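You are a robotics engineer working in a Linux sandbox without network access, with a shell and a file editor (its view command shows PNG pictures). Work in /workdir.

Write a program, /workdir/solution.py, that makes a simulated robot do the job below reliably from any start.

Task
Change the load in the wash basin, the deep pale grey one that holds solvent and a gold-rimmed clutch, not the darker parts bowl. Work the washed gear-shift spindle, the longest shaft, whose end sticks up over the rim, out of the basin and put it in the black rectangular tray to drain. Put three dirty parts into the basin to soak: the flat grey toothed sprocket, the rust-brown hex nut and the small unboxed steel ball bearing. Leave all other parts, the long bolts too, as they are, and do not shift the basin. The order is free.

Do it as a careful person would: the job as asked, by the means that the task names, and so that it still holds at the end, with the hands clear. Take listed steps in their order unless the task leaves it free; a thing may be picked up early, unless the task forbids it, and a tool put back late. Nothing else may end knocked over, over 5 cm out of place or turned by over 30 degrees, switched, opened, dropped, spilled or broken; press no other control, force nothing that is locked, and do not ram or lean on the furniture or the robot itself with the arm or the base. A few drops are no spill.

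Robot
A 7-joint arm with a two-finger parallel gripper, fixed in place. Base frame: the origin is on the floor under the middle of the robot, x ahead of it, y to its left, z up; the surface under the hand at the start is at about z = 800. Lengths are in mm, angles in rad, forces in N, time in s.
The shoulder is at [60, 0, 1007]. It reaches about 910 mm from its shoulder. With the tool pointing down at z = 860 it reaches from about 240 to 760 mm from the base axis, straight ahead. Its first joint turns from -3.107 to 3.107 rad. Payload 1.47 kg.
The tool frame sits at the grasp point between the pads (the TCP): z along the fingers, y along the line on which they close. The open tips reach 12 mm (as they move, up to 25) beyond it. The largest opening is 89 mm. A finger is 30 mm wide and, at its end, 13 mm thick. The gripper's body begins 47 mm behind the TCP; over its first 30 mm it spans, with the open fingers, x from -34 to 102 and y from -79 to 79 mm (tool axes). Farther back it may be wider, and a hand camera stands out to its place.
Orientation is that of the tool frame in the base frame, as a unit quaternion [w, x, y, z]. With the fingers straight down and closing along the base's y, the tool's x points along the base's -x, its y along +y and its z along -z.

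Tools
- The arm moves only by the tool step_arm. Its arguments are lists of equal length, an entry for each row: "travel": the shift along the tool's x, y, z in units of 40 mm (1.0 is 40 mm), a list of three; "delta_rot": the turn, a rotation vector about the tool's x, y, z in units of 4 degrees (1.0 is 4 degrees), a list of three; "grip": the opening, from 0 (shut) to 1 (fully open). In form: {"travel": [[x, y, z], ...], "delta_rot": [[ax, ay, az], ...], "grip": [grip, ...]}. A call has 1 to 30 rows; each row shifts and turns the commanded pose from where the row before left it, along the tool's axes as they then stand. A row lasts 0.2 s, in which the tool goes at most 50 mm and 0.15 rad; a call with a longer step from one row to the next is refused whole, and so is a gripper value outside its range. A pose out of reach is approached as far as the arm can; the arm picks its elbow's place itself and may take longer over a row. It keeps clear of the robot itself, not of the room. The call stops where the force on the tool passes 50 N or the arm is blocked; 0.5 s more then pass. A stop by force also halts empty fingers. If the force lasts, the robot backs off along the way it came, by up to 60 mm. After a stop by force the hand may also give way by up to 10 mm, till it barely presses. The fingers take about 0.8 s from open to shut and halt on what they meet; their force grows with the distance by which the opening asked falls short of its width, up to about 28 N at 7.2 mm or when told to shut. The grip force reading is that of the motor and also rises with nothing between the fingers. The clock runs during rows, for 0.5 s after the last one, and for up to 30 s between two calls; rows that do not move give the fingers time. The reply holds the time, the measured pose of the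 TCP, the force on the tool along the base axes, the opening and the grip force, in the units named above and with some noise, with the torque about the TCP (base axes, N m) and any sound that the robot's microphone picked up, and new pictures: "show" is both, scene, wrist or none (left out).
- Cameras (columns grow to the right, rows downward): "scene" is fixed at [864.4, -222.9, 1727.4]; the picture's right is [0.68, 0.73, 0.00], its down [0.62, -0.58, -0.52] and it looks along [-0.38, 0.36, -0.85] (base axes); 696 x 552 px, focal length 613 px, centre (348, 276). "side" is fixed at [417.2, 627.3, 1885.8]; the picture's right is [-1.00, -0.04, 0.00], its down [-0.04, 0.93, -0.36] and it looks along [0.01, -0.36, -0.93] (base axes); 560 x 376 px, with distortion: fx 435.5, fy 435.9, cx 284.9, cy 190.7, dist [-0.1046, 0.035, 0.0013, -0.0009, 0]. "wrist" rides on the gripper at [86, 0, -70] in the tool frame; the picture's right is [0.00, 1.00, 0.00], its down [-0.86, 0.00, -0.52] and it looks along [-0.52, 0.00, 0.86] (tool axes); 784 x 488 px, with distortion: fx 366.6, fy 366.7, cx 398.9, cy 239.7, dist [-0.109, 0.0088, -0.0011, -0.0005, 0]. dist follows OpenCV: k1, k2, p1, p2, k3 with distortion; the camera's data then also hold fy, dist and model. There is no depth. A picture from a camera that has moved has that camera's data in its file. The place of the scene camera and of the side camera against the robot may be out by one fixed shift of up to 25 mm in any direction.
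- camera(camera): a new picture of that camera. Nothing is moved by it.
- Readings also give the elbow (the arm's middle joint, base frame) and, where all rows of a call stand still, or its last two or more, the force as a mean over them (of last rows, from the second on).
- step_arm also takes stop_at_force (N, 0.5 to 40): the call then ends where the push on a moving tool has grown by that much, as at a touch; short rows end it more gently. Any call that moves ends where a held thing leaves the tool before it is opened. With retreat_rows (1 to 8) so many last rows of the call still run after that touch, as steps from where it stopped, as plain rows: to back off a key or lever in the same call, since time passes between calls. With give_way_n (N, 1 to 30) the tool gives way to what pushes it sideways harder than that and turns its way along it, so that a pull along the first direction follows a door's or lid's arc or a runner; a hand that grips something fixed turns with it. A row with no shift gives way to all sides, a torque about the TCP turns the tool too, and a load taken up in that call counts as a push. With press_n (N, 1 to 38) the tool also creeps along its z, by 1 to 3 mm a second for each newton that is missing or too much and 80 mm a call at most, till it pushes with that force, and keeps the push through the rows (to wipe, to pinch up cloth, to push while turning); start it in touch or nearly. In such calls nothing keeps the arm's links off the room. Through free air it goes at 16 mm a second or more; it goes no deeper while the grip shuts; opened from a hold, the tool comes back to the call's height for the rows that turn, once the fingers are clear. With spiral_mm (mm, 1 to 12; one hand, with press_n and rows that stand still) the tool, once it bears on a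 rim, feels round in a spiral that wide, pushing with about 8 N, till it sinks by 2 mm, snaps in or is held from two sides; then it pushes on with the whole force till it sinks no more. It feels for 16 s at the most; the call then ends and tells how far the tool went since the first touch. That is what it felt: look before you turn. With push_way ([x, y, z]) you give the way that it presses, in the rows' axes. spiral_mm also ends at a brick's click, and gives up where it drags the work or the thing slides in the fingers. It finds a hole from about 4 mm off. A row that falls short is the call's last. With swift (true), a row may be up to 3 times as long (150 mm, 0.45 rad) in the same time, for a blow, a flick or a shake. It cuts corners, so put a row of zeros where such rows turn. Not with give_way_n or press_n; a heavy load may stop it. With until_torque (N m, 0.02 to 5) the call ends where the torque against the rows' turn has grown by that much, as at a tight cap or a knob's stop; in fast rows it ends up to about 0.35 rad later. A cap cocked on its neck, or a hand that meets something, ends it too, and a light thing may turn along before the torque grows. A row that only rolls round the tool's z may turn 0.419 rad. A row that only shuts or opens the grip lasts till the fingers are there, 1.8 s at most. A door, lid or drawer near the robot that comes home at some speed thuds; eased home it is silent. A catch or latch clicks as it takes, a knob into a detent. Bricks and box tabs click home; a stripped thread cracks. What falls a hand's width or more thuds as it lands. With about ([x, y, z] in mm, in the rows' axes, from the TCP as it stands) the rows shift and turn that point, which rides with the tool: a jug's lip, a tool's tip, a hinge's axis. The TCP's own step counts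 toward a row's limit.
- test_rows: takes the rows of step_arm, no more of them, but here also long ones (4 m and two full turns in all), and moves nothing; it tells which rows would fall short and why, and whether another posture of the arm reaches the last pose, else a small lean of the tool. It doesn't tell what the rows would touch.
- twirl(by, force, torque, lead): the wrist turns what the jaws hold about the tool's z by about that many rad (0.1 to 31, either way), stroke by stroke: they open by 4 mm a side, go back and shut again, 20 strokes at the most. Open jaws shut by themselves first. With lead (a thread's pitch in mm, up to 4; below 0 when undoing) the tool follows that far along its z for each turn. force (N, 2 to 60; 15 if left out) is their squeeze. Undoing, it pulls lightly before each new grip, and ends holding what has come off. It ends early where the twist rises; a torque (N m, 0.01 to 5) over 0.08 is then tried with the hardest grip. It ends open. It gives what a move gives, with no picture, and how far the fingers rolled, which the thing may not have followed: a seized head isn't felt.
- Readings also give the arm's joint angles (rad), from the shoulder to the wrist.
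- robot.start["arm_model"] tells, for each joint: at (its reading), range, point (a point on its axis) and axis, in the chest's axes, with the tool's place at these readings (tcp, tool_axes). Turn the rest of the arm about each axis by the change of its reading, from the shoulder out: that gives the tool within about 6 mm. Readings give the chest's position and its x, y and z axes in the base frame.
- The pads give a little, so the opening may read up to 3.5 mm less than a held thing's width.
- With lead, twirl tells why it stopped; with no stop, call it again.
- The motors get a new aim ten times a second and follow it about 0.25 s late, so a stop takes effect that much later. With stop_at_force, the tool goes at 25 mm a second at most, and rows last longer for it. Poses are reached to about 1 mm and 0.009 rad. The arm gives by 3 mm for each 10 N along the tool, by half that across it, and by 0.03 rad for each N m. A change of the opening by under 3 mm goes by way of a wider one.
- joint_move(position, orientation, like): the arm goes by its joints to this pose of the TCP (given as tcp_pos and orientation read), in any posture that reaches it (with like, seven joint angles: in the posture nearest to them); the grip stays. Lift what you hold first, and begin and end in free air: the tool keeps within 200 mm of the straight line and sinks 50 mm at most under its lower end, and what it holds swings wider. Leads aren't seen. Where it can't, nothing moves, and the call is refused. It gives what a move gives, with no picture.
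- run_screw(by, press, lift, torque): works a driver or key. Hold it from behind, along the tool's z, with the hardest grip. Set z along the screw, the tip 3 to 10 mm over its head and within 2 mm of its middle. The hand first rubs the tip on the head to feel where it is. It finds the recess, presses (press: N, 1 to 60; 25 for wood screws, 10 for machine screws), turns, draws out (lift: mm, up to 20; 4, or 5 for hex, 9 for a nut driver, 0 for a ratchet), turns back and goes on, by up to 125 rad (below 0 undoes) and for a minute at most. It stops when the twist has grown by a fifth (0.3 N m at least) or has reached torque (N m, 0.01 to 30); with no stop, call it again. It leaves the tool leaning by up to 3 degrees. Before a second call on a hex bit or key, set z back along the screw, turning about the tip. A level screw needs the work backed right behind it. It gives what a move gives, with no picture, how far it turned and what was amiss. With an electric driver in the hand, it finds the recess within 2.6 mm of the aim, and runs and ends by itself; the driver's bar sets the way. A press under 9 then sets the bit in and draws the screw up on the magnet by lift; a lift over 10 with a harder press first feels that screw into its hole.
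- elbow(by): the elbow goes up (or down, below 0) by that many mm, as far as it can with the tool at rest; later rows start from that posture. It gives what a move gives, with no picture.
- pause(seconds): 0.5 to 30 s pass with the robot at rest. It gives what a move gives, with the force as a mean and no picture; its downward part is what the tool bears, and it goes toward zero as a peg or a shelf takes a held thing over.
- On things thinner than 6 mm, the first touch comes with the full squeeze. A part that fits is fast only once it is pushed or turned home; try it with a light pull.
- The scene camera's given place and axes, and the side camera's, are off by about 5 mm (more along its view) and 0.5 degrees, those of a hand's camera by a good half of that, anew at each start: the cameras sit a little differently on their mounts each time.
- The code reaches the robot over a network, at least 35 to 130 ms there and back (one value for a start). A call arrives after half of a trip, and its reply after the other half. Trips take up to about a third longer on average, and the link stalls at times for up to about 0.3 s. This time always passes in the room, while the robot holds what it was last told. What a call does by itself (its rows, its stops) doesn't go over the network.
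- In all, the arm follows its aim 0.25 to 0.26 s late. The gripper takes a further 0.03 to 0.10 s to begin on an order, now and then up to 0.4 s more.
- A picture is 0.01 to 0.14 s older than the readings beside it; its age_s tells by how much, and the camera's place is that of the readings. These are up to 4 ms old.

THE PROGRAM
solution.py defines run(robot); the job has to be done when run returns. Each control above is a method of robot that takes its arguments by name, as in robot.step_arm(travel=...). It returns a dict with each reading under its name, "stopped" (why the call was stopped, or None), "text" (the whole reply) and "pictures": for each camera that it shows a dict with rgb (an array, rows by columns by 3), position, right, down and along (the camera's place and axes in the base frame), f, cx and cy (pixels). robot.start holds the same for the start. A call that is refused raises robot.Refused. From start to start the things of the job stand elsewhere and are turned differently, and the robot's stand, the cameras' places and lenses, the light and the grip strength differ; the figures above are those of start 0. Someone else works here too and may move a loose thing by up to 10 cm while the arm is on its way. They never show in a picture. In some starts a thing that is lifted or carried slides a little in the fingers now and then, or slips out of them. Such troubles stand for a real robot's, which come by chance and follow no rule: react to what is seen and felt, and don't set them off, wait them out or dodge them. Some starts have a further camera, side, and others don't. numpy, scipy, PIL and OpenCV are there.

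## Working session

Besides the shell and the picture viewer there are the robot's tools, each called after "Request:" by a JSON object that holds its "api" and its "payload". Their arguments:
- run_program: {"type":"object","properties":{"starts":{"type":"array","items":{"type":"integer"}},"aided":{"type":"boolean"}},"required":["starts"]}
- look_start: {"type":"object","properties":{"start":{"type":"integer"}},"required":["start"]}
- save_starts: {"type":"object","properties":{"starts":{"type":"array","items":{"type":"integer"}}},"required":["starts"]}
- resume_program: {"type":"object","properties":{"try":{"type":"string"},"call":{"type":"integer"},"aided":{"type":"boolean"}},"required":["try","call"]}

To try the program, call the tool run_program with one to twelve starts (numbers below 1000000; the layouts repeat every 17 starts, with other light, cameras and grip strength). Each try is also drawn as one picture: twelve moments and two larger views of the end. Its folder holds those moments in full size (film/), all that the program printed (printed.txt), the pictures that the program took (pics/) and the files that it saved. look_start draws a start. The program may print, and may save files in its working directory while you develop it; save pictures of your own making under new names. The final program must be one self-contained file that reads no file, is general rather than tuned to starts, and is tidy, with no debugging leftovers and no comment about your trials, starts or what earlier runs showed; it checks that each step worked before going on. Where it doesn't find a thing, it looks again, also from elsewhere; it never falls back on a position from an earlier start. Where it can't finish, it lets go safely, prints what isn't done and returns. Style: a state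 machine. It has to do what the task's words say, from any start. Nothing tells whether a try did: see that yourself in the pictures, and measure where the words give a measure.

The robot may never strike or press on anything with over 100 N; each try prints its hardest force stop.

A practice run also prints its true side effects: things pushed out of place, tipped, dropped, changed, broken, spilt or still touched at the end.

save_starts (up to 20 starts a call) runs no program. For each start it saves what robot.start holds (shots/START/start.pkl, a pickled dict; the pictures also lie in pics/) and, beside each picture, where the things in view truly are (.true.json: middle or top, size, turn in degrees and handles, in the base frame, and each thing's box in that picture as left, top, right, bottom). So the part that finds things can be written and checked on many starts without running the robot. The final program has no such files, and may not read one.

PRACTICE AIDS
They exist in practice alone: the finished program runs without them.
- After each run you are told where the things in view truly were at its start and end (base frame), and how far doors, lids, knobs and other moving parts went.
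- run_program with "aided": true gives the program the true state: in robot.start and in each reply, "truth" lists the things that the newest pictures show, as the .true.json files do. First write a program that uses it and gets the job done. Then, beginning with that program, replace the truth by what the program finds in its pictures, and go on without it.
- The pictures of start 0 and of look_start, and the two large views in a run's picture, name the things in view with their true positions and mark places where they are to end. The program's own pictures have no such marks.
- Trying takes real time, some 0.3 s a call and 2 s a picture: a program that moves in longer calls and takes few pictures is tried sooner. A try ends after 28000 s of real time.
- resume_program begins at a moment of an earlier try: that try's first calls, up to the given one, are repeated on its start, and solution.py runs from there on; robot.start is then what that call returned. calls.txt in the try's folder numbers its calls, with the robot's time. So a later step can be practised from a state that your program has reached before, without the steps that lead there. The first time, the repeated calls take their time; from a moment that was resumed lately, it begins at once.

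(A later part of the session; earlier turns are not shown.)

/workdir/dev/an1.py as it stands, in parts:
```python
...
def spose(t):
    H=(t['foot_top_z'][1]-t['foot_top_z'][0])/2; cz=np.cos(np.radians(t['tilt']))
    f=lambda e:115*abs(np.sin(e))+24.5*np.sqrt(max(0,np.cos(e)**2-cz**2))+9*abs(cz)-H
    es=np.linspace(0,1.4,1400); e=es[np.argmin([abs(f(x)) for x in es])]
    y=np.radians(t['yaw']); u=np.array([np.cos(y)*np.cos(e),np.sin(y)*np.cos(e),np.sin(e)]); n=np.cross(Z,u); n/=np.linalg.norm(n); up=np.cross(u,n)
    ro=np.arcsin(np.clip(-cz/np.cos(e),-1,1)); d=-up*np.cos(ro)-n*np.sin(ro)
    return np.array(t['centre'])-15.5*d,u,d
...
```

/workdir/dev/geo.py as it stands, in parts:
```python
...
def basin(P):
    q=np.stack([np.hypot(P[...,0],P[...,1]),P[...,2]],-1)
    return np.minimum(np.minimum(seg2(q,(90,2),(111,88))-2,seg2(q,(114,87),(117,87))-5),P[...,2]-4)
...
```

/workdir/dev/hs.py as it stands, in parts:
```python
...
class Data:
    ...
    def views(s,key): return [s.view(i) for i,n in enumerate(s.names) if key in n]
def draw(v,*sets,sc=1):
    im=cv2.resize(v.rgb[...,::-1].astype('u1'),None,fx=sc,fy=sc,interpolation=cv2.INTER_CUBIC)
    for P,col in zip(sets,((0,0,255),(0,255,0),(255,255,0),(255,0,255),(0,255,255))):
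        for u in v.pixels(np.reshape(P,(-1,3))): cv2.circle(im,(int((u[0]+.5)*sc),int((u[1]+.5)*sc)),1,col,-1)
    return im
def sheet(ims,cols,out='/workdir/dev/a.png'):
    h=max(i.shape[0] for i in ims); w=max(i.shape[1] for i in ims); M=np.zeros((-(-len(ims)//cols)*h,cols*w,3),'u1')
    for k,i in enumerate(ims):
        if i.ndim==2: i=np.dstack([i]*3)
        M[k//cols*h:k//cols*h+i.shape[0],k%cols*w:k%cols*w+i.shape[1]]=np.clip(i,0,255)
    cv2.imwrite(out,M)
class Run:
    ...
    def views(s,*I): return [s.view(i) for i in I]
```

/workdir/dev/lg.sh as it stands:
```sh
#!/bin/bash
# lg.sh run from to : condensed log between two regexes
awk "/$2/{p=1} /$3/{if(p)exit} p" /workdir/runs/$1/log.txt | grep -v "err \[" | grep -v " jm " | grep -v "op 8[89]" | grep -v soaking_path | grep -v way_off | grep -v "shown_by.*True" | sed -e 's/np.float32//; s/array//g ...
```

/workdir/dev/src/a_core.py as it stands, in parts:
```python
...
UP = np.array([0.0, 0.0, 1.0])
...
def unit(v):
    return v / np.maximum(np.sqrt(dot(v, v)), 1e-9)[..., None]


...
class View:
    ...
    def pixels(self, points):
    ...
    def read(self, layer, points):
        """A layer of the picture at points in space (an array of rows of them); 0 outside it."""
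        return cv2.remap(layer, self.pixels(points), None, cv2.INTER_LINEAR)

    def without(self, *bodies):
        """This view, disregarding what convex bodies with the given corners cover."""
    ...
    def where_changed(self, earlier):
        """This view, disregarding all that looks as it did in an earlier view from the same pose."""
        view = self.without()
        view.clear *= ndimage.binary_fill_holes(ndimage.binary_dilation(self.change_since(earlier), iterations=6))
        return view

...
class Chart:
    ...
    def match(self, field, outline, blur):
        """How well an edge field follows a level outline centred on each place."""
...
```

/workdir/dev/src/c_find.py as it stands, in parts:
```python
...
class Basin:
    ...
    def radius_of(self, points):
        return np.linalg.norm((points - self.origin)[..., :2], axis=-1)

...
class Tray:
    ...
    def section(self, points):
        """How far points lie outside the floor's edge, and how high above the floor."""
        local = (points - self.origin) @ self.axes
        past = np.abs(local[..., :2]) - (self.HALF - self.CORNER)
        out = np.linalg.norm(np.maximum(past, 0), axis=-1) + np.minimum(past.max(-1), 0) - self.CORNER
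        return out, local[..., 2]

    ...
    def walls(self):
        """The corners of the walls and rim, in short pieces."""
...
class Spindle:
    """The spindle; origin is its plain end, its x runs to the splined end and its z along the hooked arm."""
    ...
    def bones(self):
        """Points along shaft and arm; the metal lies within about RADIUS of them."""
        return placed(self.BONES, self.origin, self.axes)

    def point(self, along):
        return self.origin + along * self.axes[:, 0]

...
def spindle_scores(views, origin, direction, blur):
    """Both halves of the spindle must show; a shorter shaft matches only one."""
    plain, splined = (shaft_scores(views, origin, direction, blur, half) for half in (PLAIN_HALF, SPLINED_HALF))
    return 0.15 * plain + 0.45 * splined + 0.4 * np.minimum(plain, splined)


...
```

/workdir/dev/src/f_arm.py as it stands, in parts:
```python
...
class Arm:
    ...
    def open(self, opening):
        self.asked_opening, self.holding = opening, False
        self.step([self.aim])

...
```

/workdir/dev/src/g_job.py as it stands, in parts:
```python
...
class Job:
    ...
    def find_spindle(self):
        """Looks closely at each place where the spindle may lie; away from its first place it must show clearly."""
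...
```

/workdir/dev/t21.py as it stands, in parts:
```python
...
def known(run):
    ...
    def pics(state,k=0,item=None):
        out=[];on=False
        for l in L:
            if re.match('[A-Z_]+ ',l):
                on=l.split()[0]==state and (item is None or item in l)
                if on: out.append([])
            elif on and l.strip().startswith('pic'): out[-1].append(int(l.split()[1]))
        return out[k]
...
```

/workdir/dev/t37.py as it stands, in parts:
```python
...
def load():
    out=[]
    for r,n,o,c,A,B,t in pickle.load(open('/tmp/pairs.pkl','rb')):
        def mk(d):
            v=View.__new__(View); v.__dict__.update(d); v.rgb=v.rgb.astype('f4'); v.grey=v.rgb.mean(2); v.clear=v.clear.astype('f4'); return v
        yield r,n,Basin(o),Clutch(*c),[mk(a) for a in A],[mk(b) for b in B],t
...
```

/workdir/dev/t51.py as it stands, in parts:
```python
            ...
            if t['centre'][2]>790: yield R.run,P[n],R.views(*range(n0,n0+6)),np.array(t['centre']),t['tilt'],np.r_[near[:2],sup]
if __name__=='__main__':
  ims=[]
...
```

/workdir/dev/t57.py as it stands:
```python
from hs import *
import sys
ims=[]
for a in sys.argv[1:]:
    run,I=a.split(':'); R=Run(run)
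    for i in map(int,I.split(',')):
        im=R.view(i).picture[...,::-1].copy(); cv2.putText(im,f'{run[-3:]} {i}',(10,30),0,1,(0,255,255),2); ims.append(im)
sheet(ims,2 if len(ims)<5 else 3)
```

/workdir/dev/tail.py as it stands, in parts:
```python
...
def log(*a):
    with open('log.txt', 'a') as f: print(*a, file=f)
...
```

```bash
cd /workdir/dev; cat > t58.py <<'E'
from t21 import *
cases=[]
for d in sorted(glob.glob('/workdir/runs/0[12][0-9]_start*')):
    run=os.path.basename(d)
    if run[:3] not in ('014','015','017','018','022') or not os.path.exists(d+'/log.txt'): continue
    L=open(d+'/log.txt').read().split('\n'); st='';pics=[];found=[]
    for l in L:
        if re.match('[A-Z_]+ ',l): st=l.split()[0]; pics=[]
        elif l.strip().startswith('pic'): pics.append(int(l.split()[1]))
        elif 'find_spindle' in l and st=='FIND_SPINDLE' and len(pics)>=3: found.append(pics[-3:])
    if not found: continue
    R=None; last=None; n=0
    for p in found:
        r,_=pickle.load(open(f'{d}/{p[1]:03d}_wrist.pkl','rb')); T={t['name']:t for t in r.get('truth',[])}
        if 'gear-shift spindle' not in T: continue
        t=T['gear-shift spindle']
        if R is None: R=known(run)
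        V=R.views(*p); mid=np.array(t['centre'])
        aim=np.mean([v.eye+v.axes[2]*(800-v.eye[2])/v.axes[2][2] for v in V],0)
        if np.linalg.norm((aim-mid)[:2])>160: continue
        n=n+1 if last==t['centre'] else 0; last=t['centre']
        if n>1: continue
        cases.append(dict(run=run,p=p,t=t,V=V,b=R.b,aim=aim)); print(run,p,t['centre'],t['yaw'],t['tilt'],t['foot_top_z'],'r %.0f'%R.b.basin.radius_of(mid),'tray %.0f'%R.b.tray.section(mid)[0],flush=True)
for c in cases:
    for v in c['V']: v.clear=v.clear.astype('u1')
pickle.dump(cases,open('spin_cases.pkl','wb'))
E
python t58.py
```

```text
014_start12 [13, 14, 15] [741.0, 329.0, 806.0] 42.0 170 [791.0, 821.0] r 139 tray 130
014_start12 [20, 21, 22] [741.0, 329.0, 806.0] 42.0 170 [791.0, 821.0] r 139 tray 130
014_start13 [13, 14, 15] [844.0, 155.0, 846.0] 49.0 97 [773.0, 919.0] r 40 tray 242
014_start13 [17, 18, 19] [846.0, 159.0, 847.0] 51.0 80 [773.0, 921.0] r 42 tray 244
014_start13 [21, 22, 23] [838.0, 162.0, 853.0] 49.0 40 [784.0, 922.0] r 34 tray 237
014_start13 [25, 26, 27] [638.0, 217.0, 813.0] 85.0 15 [787.0, 839.0] r 178 tray 34
014_start13 [28, 29, 30] [638.0, 217.0, 813.0] 85.0 15 [787.0, 839.0] r 178 tray 34
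014_start15 [13, 14, 15] [788.0, 249.0, 871.0] 59.0 123 [820.0, 921.0] r 46 tray 189
014_start6 [13, 14, 15] [688.0, 336.0, 806.0] 85.0 170 [791.0, 821.0] r 174 tray 84
014_start6 [16, 17, 18] [688.0, 336.0, 806.0] 85.0 170 [791.0, 821.0] r 174 tray 84
022_start102 [13, 14, 15] [766.0, 247.0, 884.0] 35.0 67 [858.0, 910.0] r 56 tray 169
022_start103 [21, 22, 23] [744.0, 295.0, 806.0] 43.0 170 [791.0, 821.0] r 152 tray 140
022_start103 [24, 25, 26] [744.0, 295.0, 806.0] 43.0 170 [791.0, 821.0] r 152 tray 140
022_start103 [42, 43, 44] [749.0, 291.0, 806.0] 45.0 170 [791.0, 821.0] r 146 tray 145
022_start103 [46, 47, 48] [760.0, 283.0, 806.0] 50.0 170 [791.0, 821.0] r 135 tray 156
022_start103 [50, 51, 52] [768.0, 278.0, 806.0] 52.0 170 [791.0, 821.0] r 128 tray 164
022_start103 [58, 59, 60] [768.0, 278.0, 806.0] 52.0 170 [791.0, 821.0] r 128 tray 164
022_start104 [13, 14, 15] [686.0, 312.0, 806.0] 90.0 170 [791.0, 821.0] r 195 tray 83
022_start104 [16, 17, 18] [686.0, 312.0, 806.0] 90.0 170 [791.0, 821.0] r 195 tray 83
022_start105 [13, 14, 15] [773.0, 250.0, 885.0] 58.0 37 [835.0, 935.0] r 53 tray 175
022_start105 [17, 18, 19] [776.0, 251.0, 883.0] 54.0 28 [837.0, 929.0] r 52 tray 178
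022_start105 [21, 22, 23] [780.0, 249.0, 883.0] 52.0 37 [833.0, 934.0] r 49 tray 182
022_start105 [25, 26, 27] [779.0, 254.0, 878.0] 52.0 15 [838.0, 917.0] r 54 tray 180
022_start105 [29, 30, 31] [778.0, 254.0, 877.0] 53.0 15 [837.0, 917.0] r 54 tray 179
022_start105 [33, 34, 35] [779.0, 248.0, 883.0] 53.0 36 [833.0, 933.0] r 48 tray 181
022_start106 [13, 14, 15] [655.0, 410.0, 820.0] 81.0 60 [794.0, 846.0] r 215 tray 51
022_start106 [16, 17, 18] [655.0, 410.0, 820.0] 81.0 60 [794.0, 846.0] r 215 tray 51
022_start107 [13, 14, 15] [780.0, 199.0, 873.0] 61.0 100 [831.0, 915.0] r 49 tray 180
022_start107 [17, 18, 19] [781.0, 200.0, 884.0] 41.0 67 [858.0, 910.0] r 49 tray 182
022_start107 [25, 26, 27] [781.0, 200.0, 884.0] 41.0 67 [858.0, 910.0] r 49 tray 182
022_start108 [13, 14, 15] [656.0, 332.0, 845.0] 9.0 39 [779.0, 911.0] r 195 tray 55
022_start109 [13, 14, 15] [844.0, 203.0, 847.0] 48.0 113 [774.0, 920.0] r 39 tray 241
022_start109 [17, 18, 19] [772.0, 246.0, 884.0] 36.0 67 [858.0, 910.0] r 53 tray 172
022_start109 [25, 26, 27] [772.0, 246.0, 884.0] 36.0 67 [858.0, 910.0] r 53 tray 172
```

```bash
cd /workdir/dev; cat > t59.py <<'E'
from hs import *
cases=pickle.load(open('spin_cases.pkl','rb'))
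sel=sys.argv[1] if len(sys.argv)>1 else 'all'
def report(c,s,extra=''):
    m,u,d=spose(c['t'])
    if s is None: print(c['run'],c['p'][0],'NONE',extra,flush=True); return
    flip=s.axes[:,0]@u<0; n=unit(np.cross(UP,u)); out=[]
    for a in (0,115,169):
        e=s.point(a)-m; e-=u*(e@u); out.append('(%5.1f %5.1f)'%(e@n,e[2]))
    print(c['run'],c['p'][0],'z%d'%m[2],*out,'along %5.1f'%((s.point(115)-m)@u),'FLIP' if flip else '','arm %3.0f'%np.degrees(np.arccos(np.clip(s.axes[:,2]@d,-1,1))),'sc %.2f'%spindle_scores(c['V'],s.origin[None],s.axes[None,:,0],1.0)[0],extra,flush=True)
for c in cases:
    for v in c['V']: v.clear=v.clear.astype('f4')
    c['V']=[v.without(*c['b'].tray.walls()) for v in c['V']]
    c['out']=c['b'].basin.radius_of(np.array(c['t']['centre']))>100
if __name__=='__main__':
  for c in cases:
    if sel=='out' and not c['out']: continue
    report(c,find_spindle(c['V'],c['aim'],130,0.0))
E
python t59.py
```

```text
014_start12 13 z808 ( -5.2   7.7) ( -4.6   1.6) ( -4.2  -1.3) along  -2.0  arm   0 sc 0.29 
014_start12 20 z808 ( -7.2 -15.3) (-14.6  45.1) (-18.1  73.4) along  16.1 FLIP arm  87 sc 0.26 
014_start13 13 z859 ( -0.5  -1.2) ( -0.1  -1.4) (  0.0  -1.5) along   0.4  arm   4 sc 0.44 
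014_start13 17 z860 ( -0.0  -0.6) ( -0.6  -0.7) ( -0.8  -0.7) along  -2.9  arm  23 sc 0.42 
014_start13 21 z860 (  0.1   1.1) (  0.3   0.6) (  0.3   0.3) along  -0.4  arm   5 sc 0.47 
014_start13 25 z816 ( -6.0 -26.0) ( -3.0  -0.3) ( -1.7  11.8) along  -0.3 FLIP arm  28 sc 0.39 
014_start13 28 z816 ( -2.8  26.1) ( -3.0   2.3) ( -3.1  -8.9) along  -0.0  arm  12 sc 0.42 
014_start15 13 z883 (  0.4  -0.4) (  0.2  -1.2) (  0.1  -1.7) along   0.9  arm   2 sc 0.37 
014_start6 13 z808 (  3.0  -0.7) (  2.5  -0.8) (  2.2  -0.9) along  -0.6 FLIP arm 156 sc 0.35 
014_start6 16 z808 ( -2.3   1.5) ( -3.2   1.0) ( -3.7   0.8) along  -2.2 FLIP arm   4 sc 0.42 
022_start102 13 z898 ( -1.7   1.1) (  0.3  -0.3) (  1.3  -1.0) along  -0.9  arm   5 sc 0.34 
022_start103 21 z808 ( 14.3 -55.4) ( -8.2  22.3) (-18.8  58.8) along -53.9  arm  96 sc 0.27 
022_start103 24 z808 ( -2.6   7.1) ( -5.3  -3.4) ( -6.6  -8.3) along   6.2  arm   4 sc 0.33 
022_start103 42 z808 ( -6.1   9.2) ( -3.4   4.3) ( -2.2   2.0) along  -0.0  arm   4 sc 0.34 
022_start103 46 z808 ( -0.6  22.7) ( -3.9   2.4) ( -5.4  -7.1) along   5.8  arm   5 sc 0.32 
022_start103 50 z808 (-17.7 220.0) (-88.6 138.2) (-121.9  99.8) along  12.4  arm 131 sc 0.21 
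022_start103 58 z808 (-180.2 -10.6) (-162.7  25.5) (-154.5  42.4) along -70.5 FLIP arm  64 sc 0.21 
022_start104 13 z808 (  4.7  -2.2) (  1.6  -2.2) (  0.1  -2.2) along   1.8  arm  24 sc 0.39 
022_start104 16 z808 ( -4.0  -2.4) ( -3.1   3.4) ( -2.7   6.1) along  -1.5 FLIP arm   8 sc 0.41 
022_start105 13 z893 (  1.2 -17.4) (  2.0 -16.1) (  2.5 -15.4) along  -7.4 FLIP arm   8 sc 0.32 
022_start105 17 z889 (  0.3  -2.1) ( -0.1  -6.5) ( -0.2  -8.5) along  -1.1 FLIP arm  70 sc 0.37 
022_start105 21 z891 (  0.6 -18.1) (  1.5 -15.9) (  2.0 -14.8) along   1.0  arm  40 sc 0.40 
022_start105 25 z878 (  1.2   1.3) (  2.3   0.0) (  2.9  -0.6) along   0.2  arm  30 sc 0.44 
022_start105 29 z877 ( -0.5  -0.4) ( -0.2   2.6) ( -0.1   4.0) along   1.4 FLIP arm  94 sc 0.39 
022_start105 33 z891 (  2.2 -17.1) (  1.5 -14.6) (  1.2 -13.4) along   2.1 FLIP arm   9 sc 0.36 
022_start106 13 z833 ( -3.4 -19.8) ( -4.6 -26.8) ( -5.1 -30.1) along   1.5  arm 110 sc 0.36 
022_start106 16 z833 ( -3.8 -23.3) ( -4.3 -26.7) ( -4.6 -28.3) along   1.6  arm 122 sc 0.44 
022_start107 13 z888 (  0.7   2.0) (  1.0   0.3) (  1.2  -0.5) along   3.1  arm   2 sc 0.44 
022_start107 17 z898 (  1.7   0.1) ( -3.1  -5.4) ( -5.4  -7.9) along -46.5  arm  67 sc 0.28 
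022_start107 25 z898 ( -1.4   2.4) (  0.8   1.6) (  1.8   1.2) along   0.6  arm   3 sc 0.36 
022_start108 13 z852 (  0.8  76.6) (  1.7  -0.4) (  2.1 -36.5) along   5.3  arm  66 sc 0.36 
022_start109 13 z859 ( -0.9   0.5) ( -0.8  -0.5) ( -0.7  -1.0) along   1.2  arm   6 sc 0.48 
022_start109 17 z898 ( -2.3  -6.8) ( -1.5  -7.2) ( -1.2  -7.3) along   3.4  arm   3 sc 0.29 
022_start109 25 z898 ( -2.1  -2.7) ( -0.4  -1.0) (  0.4  -0.2) along   1.2  arm   3 sc 0.33 
```

```bash
cd /workdir/dev; python - <<'E'
import glob,re,os
n={'spindle':0,'part':0}
for f in sorted(glob.glob('/workdir/runs/0*/log.txt')):
    st='';t0=0;inj=False
    for l in open(f):
        if re.match('[A-Z_]+ [0-9]',l):
            st=l.split()[0]
            if st in('LIFT_SPINDLE','CARRY_PART'): t0=float(l.split()[1]); item=l.split()[2]; n['spindle' if st[0]=='L' else 'part']+=1
        elif ' . ' in l and st in('LIFT_SPINDLE','LAY_SPINDLE','CARRY_PART','RELEASE_PART') and 'INJECTED' not in l:
            m=re.search(r'op ([\d.]+)',l)
            if 'left the tool' in l or float(m.group(1))<3:
                w=l.split(); print(f.split('/')[3],st,item,round(float(w[3])-t0,1),re.search(r'\[.*?\]',l).group(0)); st=''
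print(n)
E
```

```text
008_start2 CARRY_PART sprocket 5.3 [662.4, 179.2, 938.3]
008_start9 CARRY_PART sprocket 1.9 [450.1, 353.0, 851.5]
008_start9 CARRY_PART sprocket 3.7 [500.2, 344.0, 934.6]
008_start9 CARRY_PART ball 3.8 [284.0, 107.2, 937.2]
009_start5 CARRY_PART ball 2.2 [390.9, 66.9, 924.2]
009_start5 CARRY_PART ball 8.2 [849.7, 163.3, 947.0]
009_start8 CARRY_PART ball 2.9 [316.8, 59.6, 937.5]
009_start9 CARRY_PART hex 1.9 [442.8, 269.7, 937.8]
009_start9 CARRY_PART ball 2.1 [283.2, 96.3, 906.8]
010_start14 LIFT_SPINDLE spindle 4.3 [855.8, 199.0, 947.0]
010_start7 CARRY_PART sprocket 5.7 [732.1, 164.6, 953.6]
010_start7 CARRY_PART ball 1.7 [300.9, 171.4, 936.6]
011_start13 LIFT_SPINDLE spindle 6.3 [845.9, 195.3, 982.1]
011_start4 LIFT_SPINDLE spindle 6.5 [841.6, 289.1, 987.4]
011_start4 LAY_SPINDLE spindle 6.9 [837.7, 303.4, 1004.6]
012_start13 CARRY_PART ball 2.2 [338.9, 91.2, 910.6]
012_start4 CARRY_PART sprocket 3.0 [498.1, 352.6, 934.5]
013_start22 CARRY_PART sprocket 2.1 [445.7, 257.7, 930.3]
014_start12 CARRY_PART ball 2.3 [359.0, -8.2, 925.5]
014_start13 LIFT_SPINDLE spindle 3.2 [862.1, 192.9, 930.3]
014_start13 LIFT_SPINDLE spindle 3.5 [863.9, 193.0, 933.9]
014_start13 LIFT_SPINDLE spindle 2.9 [861.9, 191.3, 924.5]
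016_start39 CARRY_PART ball 2.5 [316.5, 96.8, 938.2]
019_start39 CARRY_PART sprocket 4.6 [614.5, 198.6, 941.9]
019_start45 CARRY_PART hex 2.4 [493.6, 230.0, 938.2]
022_start103 CARRY_PART sprocket 2.5 [449.5, 255.5, 932.5]
022_start104 CARRY_PART sprocket 3.0 [491.7, 224.2, 936.2]
022_start105 LIFT_SPINDLE spindle 1.6 [774.0, 238.5, 912.7]
022_start107 LAY_SPINDLE spindle 6.9 [703.9, 254.7, 1023.5]
022_start108 CARRY_PART ball 7.5 [848.9, 216.1, 948.3]
022_start109 LIFT_SPINDLE spindle 6.4 [860.3, 241.7, 930.9]
022_start109 CARRY_PART sprocket 2.2 [445.1, 304.6, 933.6]
022_start109 CARRY_PART hex 2.3 [626.9, 235.3, 944.3]
{'spindle': 86, 'part': 244}
```

```bash
cd /workdir/dev; ./lg.sh 022_start105 "LAY_SPINDLE" "FIND_PART" 250 | grep -v "tray_berth\|step9 \|step1g5\|step7 \|find_clutch" | cut -c1-230 | head -60; python t57.py 022_start105:13,14,15,26 022_start107:17,18
```

```text
LAY_SPINDLE 101.3 spindle
 . 47 fault 105.2 [725.2, 327.3, 1013.8] F [1.1, -0.2, -0.2] op 0.0  INJECTED the held thing left the tool 
FIND_SPINDLE 105.2 spindle
 pic 13 TRUE gear-shift spindle [773.0, 250.0, 885.0] 58.0 37
 pic 14 pic 15 find_spindle [6.0] Spindle(origin=([839.25, 334.07, 903.6 ]), axes=([[-0.52, -0.66, -0.54], [-0.82, 0.21, 0.54], [-0.24, 0.72, -0.65]])) 
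GRASP_SPINDLE 114.7 spindle
 spindle_grasp [8.1] [786.26 264.21 899.95] [ 0.36 -0.13 -0.92] 2.938882423762214
 pic 16 . 61 step18g4 141.9 [774.5, 269.0, 929.0] F [-0.3, -0.7, 0.1] op 30.0  STOP 12: guard
 . 62 step1 142.7 [774.2, 269.3, 931.8] F [0.6, 0.9, -0.6] op 30.0  
 . 63 step1 143.4 [774.2, 269.3, 931.8] F [0.0, -0.5, 0.7] op 30.0  
 . 64 step4 144.8 [760.4, 274.2, 966.1] F [-0.6, -0.1, 0.3] op 30.0  
FIND_SPINDLE 144.8 spindle
 pic 17 TRUE gear-shift spindle [776.0, 251.0, 883.0] 54.0 28
 find_spindle [6.1] Spindle(origin=([851.45, 331.29, 915.03]), axes=([[-0.56, -0.8 , 0.22], [-0.78, 0.6 , 0.19], [-0.28, -0.07, -0.96]])) 
GRASP_SPINDLE 154.0 spindle
 spindle_grasp [8.1] [779.23 245.54 903.56] [ 0.39 -0.09 -0.92] 8.000999657565668
 pic 20 . 78 step18g4 184.0 [779.7, 245.3, 903.0] F [0.5, 0.8, -0.2] op 30.0  
 . 79 step1 185.1 [779.4, 245.7, 902.6] F [0.3, 1.2, -0.1] op 9.6  
 . 80 step1 186.1 [779.5, 245.5, 904.8] F [-1.7, -0.8, 3.3] op 0.0  
 . 81 step1 187.2 [780.1, 245.7, 902.2] F [-0.5, 0.0, 0.4] op 29.9  
 . 82 step8 189.4 [751.1, 252.1, 966.7] F [0.7, 0.1, -0.5] op 29.9  
FIND_SPINDLE 189.4 spindle
 pic 21 TRUE gear-shift spindle [780.0, 249.0, 883.0] 52.0 37
 find_spindle [6.0] Spindle(origin=([723.52, 156.88, 843.56]), axes=([[ 0.58, 0.81, -0.05], [ 0.76, -0.52, 0.38], [ 0.28, -0.26, -0.92]])) 
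GRASP_SPINDLE 199.0 spindle
 spindle_grasp [9.4] [819.81 275.93 900.1 ] [ 0.23 0.74 -0.63] 8.797013174224396
 pic 24 . 96 step18g4 229.7 [816.7, 267.5, 906.9] F [0.4, 0.1, 0.1] op 30.1  STOP 18: guard
 . 97 step1 230.5 [816.5, 266.2, 908.1] F [0.8, -0.2, 0.2] op 30.1  
 . 98 step1 231.3 [816.6, 266.1, 908.1] F [1.4, 0.6, 0.1] op 30.1  
 . 99 step6 233.0 [803.3, 223.2, 944.8] F [-0.3, -1.3, -0.2] op 30.1  
FIND_SPINDLE 233.0 spindle
 pic 25 TRUE gear-shift spindle [779.0, 254.0, 878.0] 52.0 15
 find_spindle [6.2] Spindle(origin=([721.99, 157.76, 848.55]), axes=([[ 0.59, 0.53, -0.61], [ 0.77, -0.13, 0.63], [ 0.26, -0.84, -0.48]])) 
GRASP_SPINDLE 241.6 spindle
 spindle_grasp [8.7] [817.49 275.11 898.33] [ 0.19 0.82 -0.53] 6.574711854102833
 . 110 step4g5 268.1 [805.5, 217.5, 935.4] F [0.0, -0.6, -0.5] op 30.4  
 pic 28 . 113 step18g4 273.3 [816.8, 266.5, 903.2] F [-0.2, -0.5, 1.5] op 30.4  STOP 18: guard
 . 114 step1 274.1 [815.4, 266.4, 903.9] F [0.5, -0.7, 0.4] op 30.4  
 . 115 step1 274.9 [815.5, 266.4, 903.9] F [-1.0, -0.1, 0.3] op 30.4  
 . 116 step6 276.6 [803.5, 218.2, 935.1] F [-0.6, 0.0, -0.2] op 30.4  
FIND_SPINDLE 276.6 spindle
 find_spindle [6.4] Spindle(origin=([858.23, 333.81, 908.35]), axes=([[-0.59, -0.78, 0.2 ], [-0.77, 0.62, 0.15], [-0.25, -0.07, -0.97]])) 
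GRASP_SPINDLE 285.4 spindle
 spindle_grasp [8.7] [776.25 239.14 897.77] [ 0.39 -0.09 -0.92] 5.9498641955372875
 pic 32 . 130 step18g4 316.7 [776.1, 239.4, 898.3] F [0.3, -0.1, 0.4] op 30.7  
 . 131 step1 317.6 [775.9, 239.5, 898.3] F [-2.1, 0.4, 0.5] op 11.3  
 . 132 step1 318.4 [775.9, 239.5, 898.3] F [-0.3, 0.0, 0.8] op 11.3  
LIFT_SPINDLE 318.4 spindle
 . 133 step27g6 320.0 [774.0, 238.5, 912.7] F [-0.6, 0.0, 0.1] op 0.1  STOP 6: the held thing left the tool; the commanded pose is 
FIND_SPINDLE 320.0 spindle
 pic 33 TRUE gear-shift spindle [779.0, 248.0, 883.0] 53.0 36
 find_spindle [6.0] Spindle(origin=([857.14, 333.71, 904.43]), axes=([[-0.58, -0.64, -0.5 ], [-0.78, 0.26, 0.57], [-0.24, 0.72, -0.65]])) 
GRASP_SPINDLE 328.7 spindle
 spindle_grasp [8.9] [792.78 254.14 900.7 ] [ 0.28 0.05 -0.96] 4.905765364338391
 pic 36 . 147 step18g4 359.3 [793.3, 254.0, 900.0] F [-0.6, 0.1, 0.3] op 30.1  
 . 148 step1 361.0 [792.8, 254.2, 900.4] F [0.5, -1.6, -0.5] op 11.9  
 . 149 step1 362.3 [792.8, 254.2, 900.4] F [0.2, -0.9, -0.3] op 11.9  
LIFT_SPINDLE 362.3 spindle
 . 150 step30g6 369.0 [775.1, 255.3, 995.3] F [-0.6, 0.2, -1.9] op 11.9  
LAY_SPINDLE 369.0 spindle
```

View /workdir/dev/a.png

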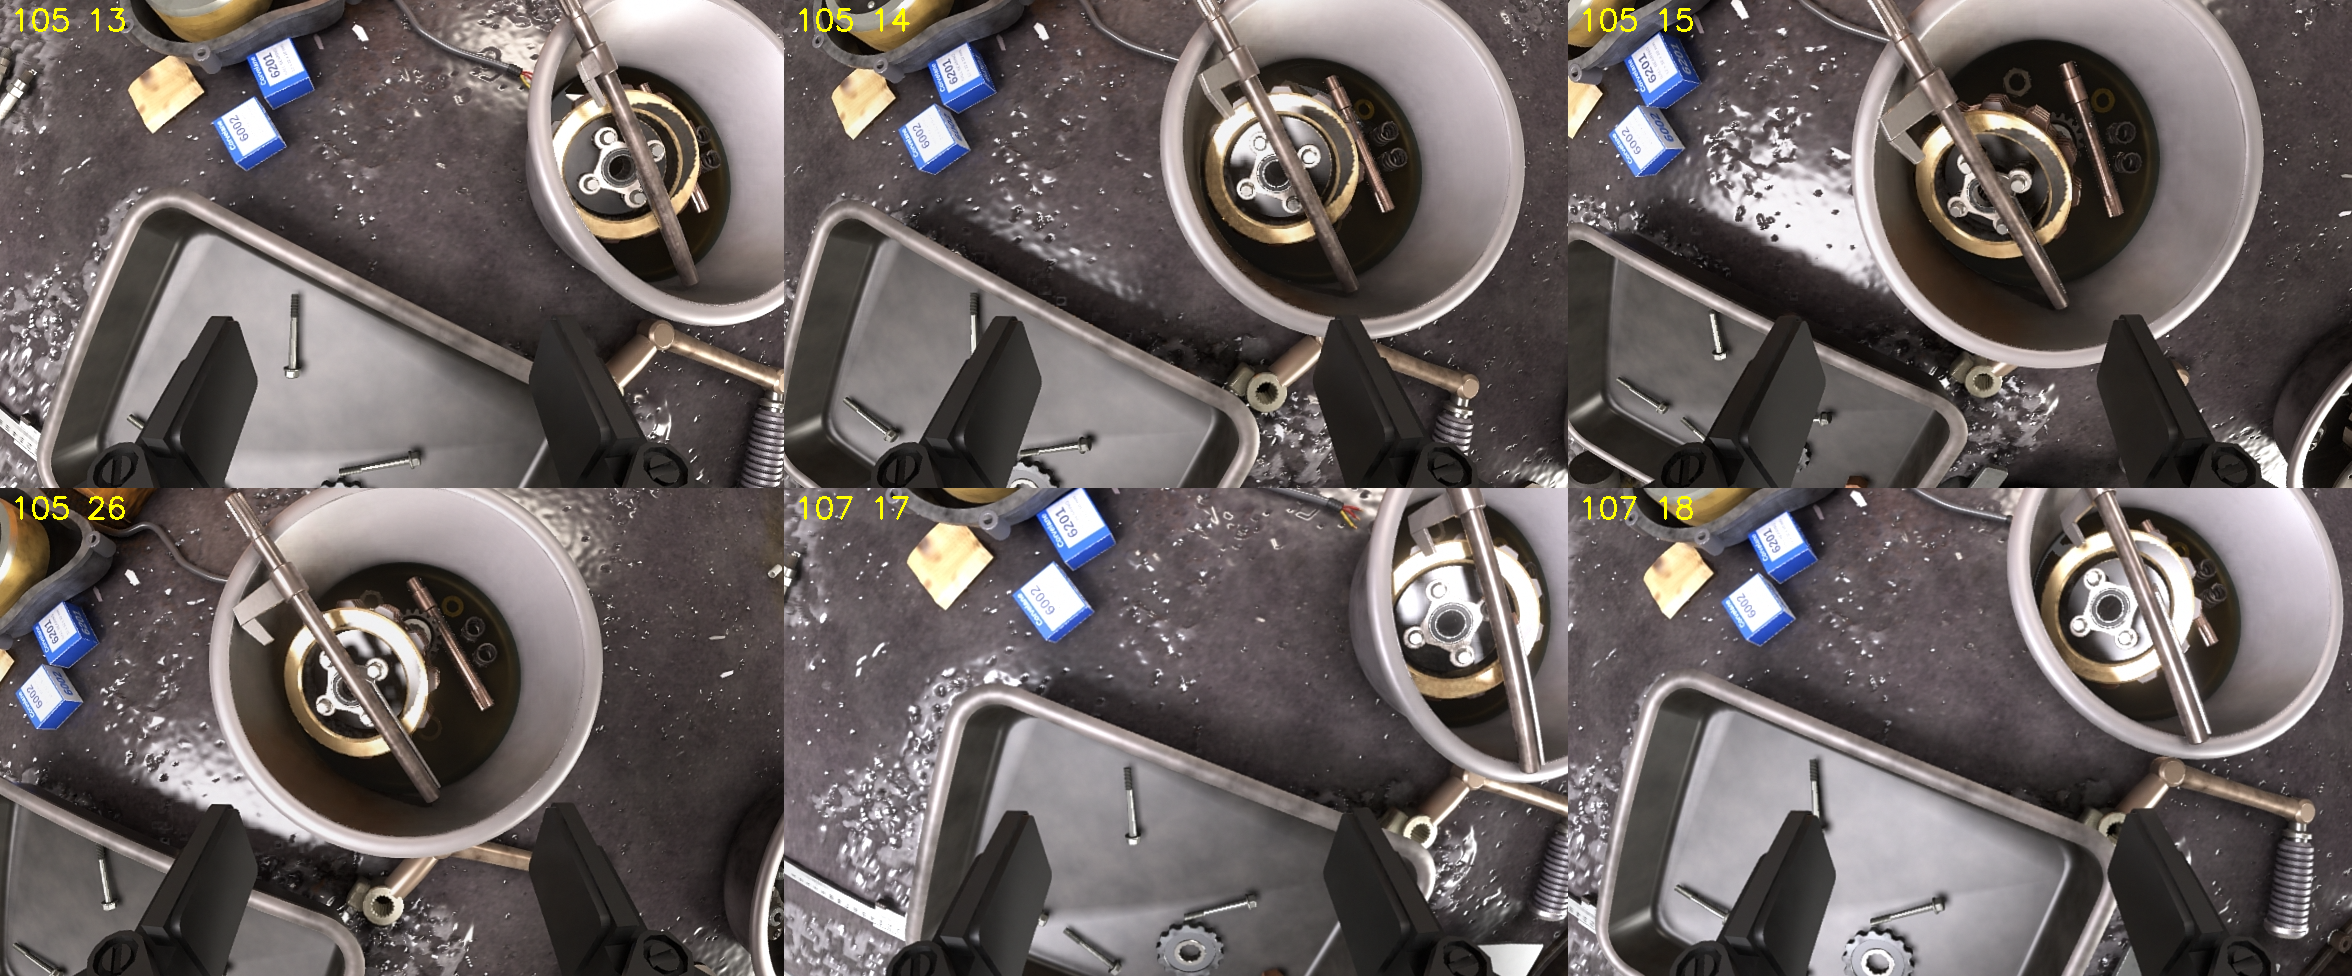

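```bash
cd /workdir/dev; cat > t60.py <<'E'
from hs import *
cases=pickle.load(open('spin_cases.pkl','rb'))
def variants(t):
    H=(t['foot_top_z'][1]-t['foot_top_z'][0])/2; cz=np.cos(np.radians(t['tilt']))
    f=lambda e:115*abs(np.sin(e))+24.5*np.sqrt(max(0,np.cos(e)**2-cz**2))+9*abs(cz)-H
    es=np.linspace(0,1.4,1400); e0=es[np.argmin([abs(f(x)) for x in es])]
    for e in (e0,-e0):
      for sg in (1,-1):
        y=np.radians(t['yaw']); u=np.array([np.cos(y)*np.cos(e),np.sin(y)*np.cos(e),np.sin(e)]); n=unit(np.cross(UP,u)); up=np.cross(u,n)
        ro=np.arcsin(np.clip(-cz/np.cos(e),-1,1)); d=-sg*up*np.cos(ro)-n*np.sin(ro)
        yield Spindle(np.array(t['centre'])-15.5*d-115*u,np.stack([u,np.cross(d,u),d],1))
ims=[]
for c in cases:
    V=[]
    for v in c['V']: v=copy.copy(v); v.clear=v.clear.astype('f4'); V.append(v)
    best=[]
    for s in variants(c['t']):
        if s.bones()[:,2].min()<797: continue
        sh=np.random.default_rng(0).normal(0,1.5,(200,3))
        best.append((spindle_scores(V,s.origin+sh,np.tile(s.axes[:,0],(200,1)),1.6).max(),s))
    sc,s=max(best,key=lambda b:b[0]); c['true']=(s.origin,s.axes); print(c['run'],c['p'][0],[round(b[0],2) for b in best],s.origin,s.axes[:,0],s.axes[:,2])
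    im=draw(V[1],s.bones()); u=V[1].pixels(s.point(125)).astype(int); im=cv2.copyMakeBorder(im,200,200,200,200,0)[u[1]+50:u[1]+350,u[0]+70:u[0]+330]; ims.append(im)
sheet(ims,9)
pickle.dump(cases,open('spin_cases.pkl','wb'))
E
python t60.py | cut -c1-60 | head -3
```

```text
014_start12 13 [np.float64(0.28), np.float64(0.24), np.float
014_start12 20 [np.float64(0.24), np.float64(0.25), np.float
014_start13 13 [np.float64(0.44), np.float64(0.16)] [770.11 
```

View /workdir/dev/a.png

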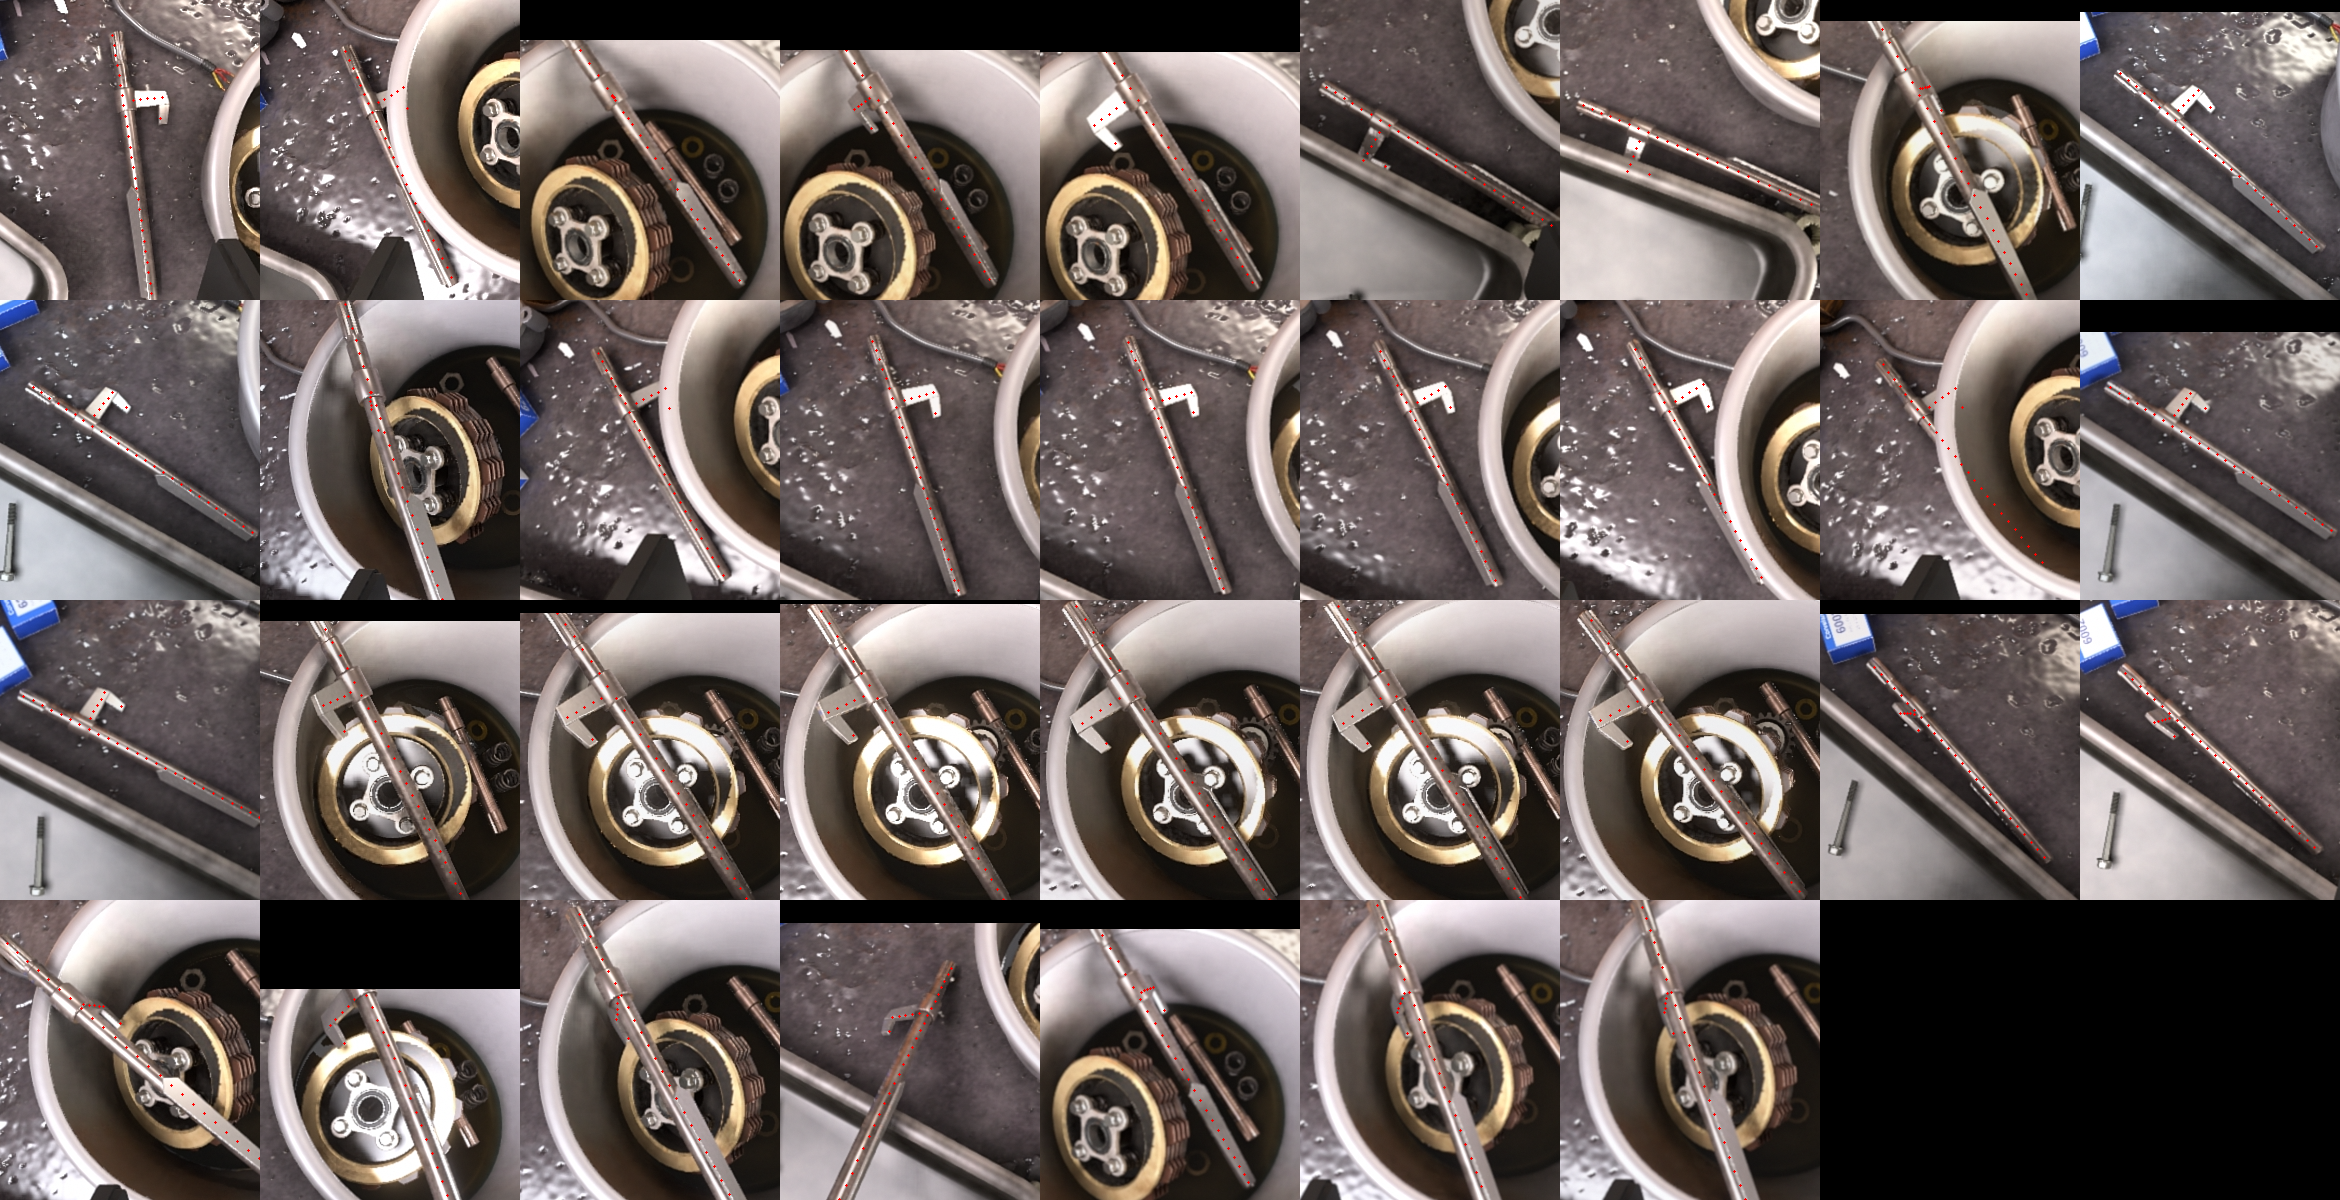

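```bash
cd /workdir/dev; cat > t61.py <<'E'
from t21 import *
exec(open('t60.py').read().split("def variants")[1].join(["def variants",""]).split("ims=[]")[0])
cases=[c for c in pickle.load(open('spin_cases.pkl','rb')) if c.get('kind','slip')=='slip']
for c in cases: c['kind']='slip'
for run in ['022_start%d'%s for s in (102,104,105,107,108,109)]+['017_start%d'%s for s in (1,13,2,3,5,7,9)]+['014_start12','014_start15','018_start10']:
    R=known(run)
    for kind in ('first','tray'):
        try: p=R.pics('FIND_BASIN') if kind=='first' else R.pics('CHECK_SPINDLE')
        except IndexError: continue
        V=R.views(*p); t=V[1].T.get('gear-shift spindle')
        if t is None: continue
        if kind=='tray': V=[v.where_changed(e) for v,e in zip(V,R.views(*R.pics('FIND_TRAY')))]
        best=[]
        for s in variants(t):
            if s.bones()[:,2].min()<797: continue
            sh=np.random.default_rng(0).normal(0,1.5,(200,3))
            best.append((spindle_scores(V,s.origin+sh,np.tile(s.axes[:,0],(200,1)),1.6).max(),s))
        sc,s=max(best,key=lambda b:b[0])
        for v in V: v.clear=v.clear.astype('u1')
        cases.append(dict(run=run,p=p,t=t,V=V,b=R.b,aim=R.b.basin.origin if kind=='first' else R.b.tray.origin,kind=kind,true=(s.origin,s.axes)))
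pickle.dump(cases,open('spin_cases.pkl','wb')); print(len(cases))
E
python t61.py
cat > t59.py <<'E'
from hs import *
cases=pickle.load(open('spin_cases.pkl','rb'))
def prep(c):
    V=[]
    for v in c['V']: v=copy.copy(v); v.clear=v.clear.astype('f4'); V.append(v if c['kind']=='tray' else v.without(*c['b'].tray.walls()))
    return V
def errors(c,s):
    T=Spindle(*c['true']); u=T.axes[:,0]; n=unit(np.cross(UP,u)); out=[]
    for a in (0,115,169):
        e=s.point(a)-T.origin; e-=u*(e@u); out+=[e@n,e[2]]
    return np.array(out),(s.point(115)-T.point(115))@u,s.axes[:,0]@u<0,np.degrees(np.arccos(np.clip(s.axes[:,2]@T.axes[:,2],-1,1)))
def report(c,V,s,extra=''):
    if s is None: print(c['run'],c['p'][0],'NONE',extra,flush=True); return 0
    e,al,flip,arm=errors(c,s); good=np.abs(e[2:]).max()<5 and abs(al)<7 and not flip and arm<25
    if not good or np.abs(e[2:]).max()>3: print(c['kind'],c['run'],c['p'][0],e.round(1),'along %.1f'%al,'FLIP' if flip else '','arm %3.0f'%arm,'sc %.2f'%spindle_scores(V,s.origin[None],s.axes[None,:,0],1.0)[0],'' if good else 'BAD',extra,flush=True)
    return good
if __name__=='__main__':
  k=int(sys.argv[1]); n=Counter(); t=time.time()
  for c in cases[k::2]:
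    V=prep(c); n[c['kind'],bool(report(c,V,find_spindle(V,c['aim'],220 if c['kind']=='tray' else 130,0.0)))]+=1
  print(dict(n),(time.time()-t)/len(cases[k::2]))
E
cat > two.sh <<'E'
#!/bin/bash
export OMP_NUM_THREADS=1 OPENBLAS_NUM_THREADS=1
python $1 0 ${@:2} > /tmp/o0.txt 2>&1 & python $1 1 ${@:2} > /tmp/o1.txt 2>&1; wait; cat /tmp/o0.txt /tmp/o1.txt
E
chmod +x two.sh; ./two.sh t59.py | grep -v "^slip"
```

```text
57
Still running in the background as job /tmp/bash_jobs.1000/bf6f8334b648 (pid 13159).
```

```bash
cat /tmp/o0.txt /tmp/o1.txt; ps aux --sort=-%cpu | head -5 | cut -c1-200; free -m
```

```text
slip 014_start12 13 [-5.2  3.7 -4.6  1.5 -4.2  0.4] along -2.1  arm   0 sc 0.29  
slip 014_start13 28 [-2.8  3.2 -3.   2.2 -3.1  1.7] along -1.2  arm  12 sc 0.42  
slip 014_start6 13 [ 3.  -0.7  2.5 -0.8  2.2 -0.9] along -0.6 FLIP arm 156 sc 0.35 BAD 
slip 022_start103 24 [-2.6  7.1 -5.3 -3.4 -6.6 -8.3] along 6.2  arm   4 sc 0.33 BAD 
slip 022_start103 46 [-0.6 24.4 -3.9  8.  -5.4  0.3] along 5.6  arm  16 sc 0.32 BAD 
slip 022_start103 58 [-180.2  -10.6 -162.7   25.5 -154.5   42.4] along -70.5 FLIP arm  64 sc 0.21 BAD 
slip 022_start104 16 [-4.  -2.4 -3.1  3.4 -2.7  6.1] along -1.5 FLIP arm   8 sc 0.41 BAD 
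slip 022_start105 17 [ 0.3 10.3 -0.1  5.9 -0.2  3.9] along -1.1 FLIP arm 118 sc 0.37 BAD 
slip 022_start105 25 [ 1.2  1.3  2.3  0.   2.9 -0.6] along 0.2  arm  30 sc 0.44 BAD 
slip 022_start105 33 [ 2.2 -0.7  1.5  1.8  1.2  3. ] along 2.1 FLIP arm  75 sc 0.36 BAD 
slip 022_start106 16 [-3.8  3.5 -4.3  0.1 -4.6 -1.4] along 1.6  arm 118 sc 0.44 BAD 
slip 022_start107 17 [ 1.7  0.1 -3.1 -5.4 -5.4 -7.9] along -46.5  arm  67 sc 0.28 BAD 
slip 022_start108 13 [ 0.8 -1.7  1.7  0.8  2.1  2. ] along -2.3  arm  55 sc 0.36 BAD 
slip 022_start109 17 [-2.3 -6.8 -1.5 -7.2 -1.2 -7.3] along 3.4  arm   3 sc 0.29 BAD 
slip 014_start12 20 [ -7.2  -9.9 -14.6  50.4 -18.1  78.8] along 16.1 FLIP arm 104 sc 0.26 BAD 
slip 014_start13 25 [-6.  -3.5 -3.  -0.4 -1.7  1. ] along -0.9 FLIP arm  28 sc 0.39 BAD 
slip 014_start6 16 [-2.3  5.3 -3.2  0.9 -3.7 -1.1] along -2.3 FLIP arm   4 sc 0.42 BAD 
slip 022_start103 21 [ 14.3 -55.4  -8.2  22.3 -18.8  58.8] along -53.9  arm  96 sc 0.27 BAD 
slip 022_start103 42 [-6.1  9.2 -3.4  4.3 -2.2  2. ] along -0.0  arm   4 sc 0.34  
slip 022_start103 50 [ -17.7  225.4  -88.6  143.6 -121.9  105.2] along 12.4  arm 150 sc 0.21 BAD 
slip 022_start105 13 [ 1.2 -0.5  2.   0.8  2.5  1.5] along -7.4 FLIP arm  76 sc 0.32 BAD 
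slip 022_start105 21 [ 0.6 -1.3  1.5  0.9  2.   2. ] along 1.0  arm 108 sc 0.40 BAD 
slip 022_start105 29 [-0.5 -0.4 -0.2  2.6 -0.1  4. ] along 1.4 FLIP arm  94 sc 0.39 BAD 
slip 022_start106 13 [-3.4  6.6 -4.6  0.  -5.1 -3.1] along 1.6  arm 130 sc 0.36 BAD 
tray 022_start102 18 [ 4.3 -3.8  4.1  0.2  3.9  2.1] along 0.0 FLIP arm  25 sc 0.44 BAD 
tray 022_start104 24 [  1.5 -11.    0.7  -4.    0.3  -0.7] along 5.7 FLIP arm 169 sc 0.44 BAD 
tray 022_start107 30 [ 1.9  1.5  0.6  6.2 -0.1  8.4] along 1.6 FLIP arm  55 sc 0.44 BAD 
tray 022_start108 18 [0.5 9.2 1.6 6.7 2.  5.6] along 1.4  arm  19 sc 0.43 BAD 
USER       PID %CPU %MEM    VSZ   RSS TTY      STAT START   TIME COMMAND
agent    13401 25.0  0.1   7112  4204 ?        R    01:57   0:00 ps aux --sort=-%cpu
               total        used        free      shared  buff/cache   available
Mem:            3987        1496        2077          13         685        2490
Swap:              0           0           0
```

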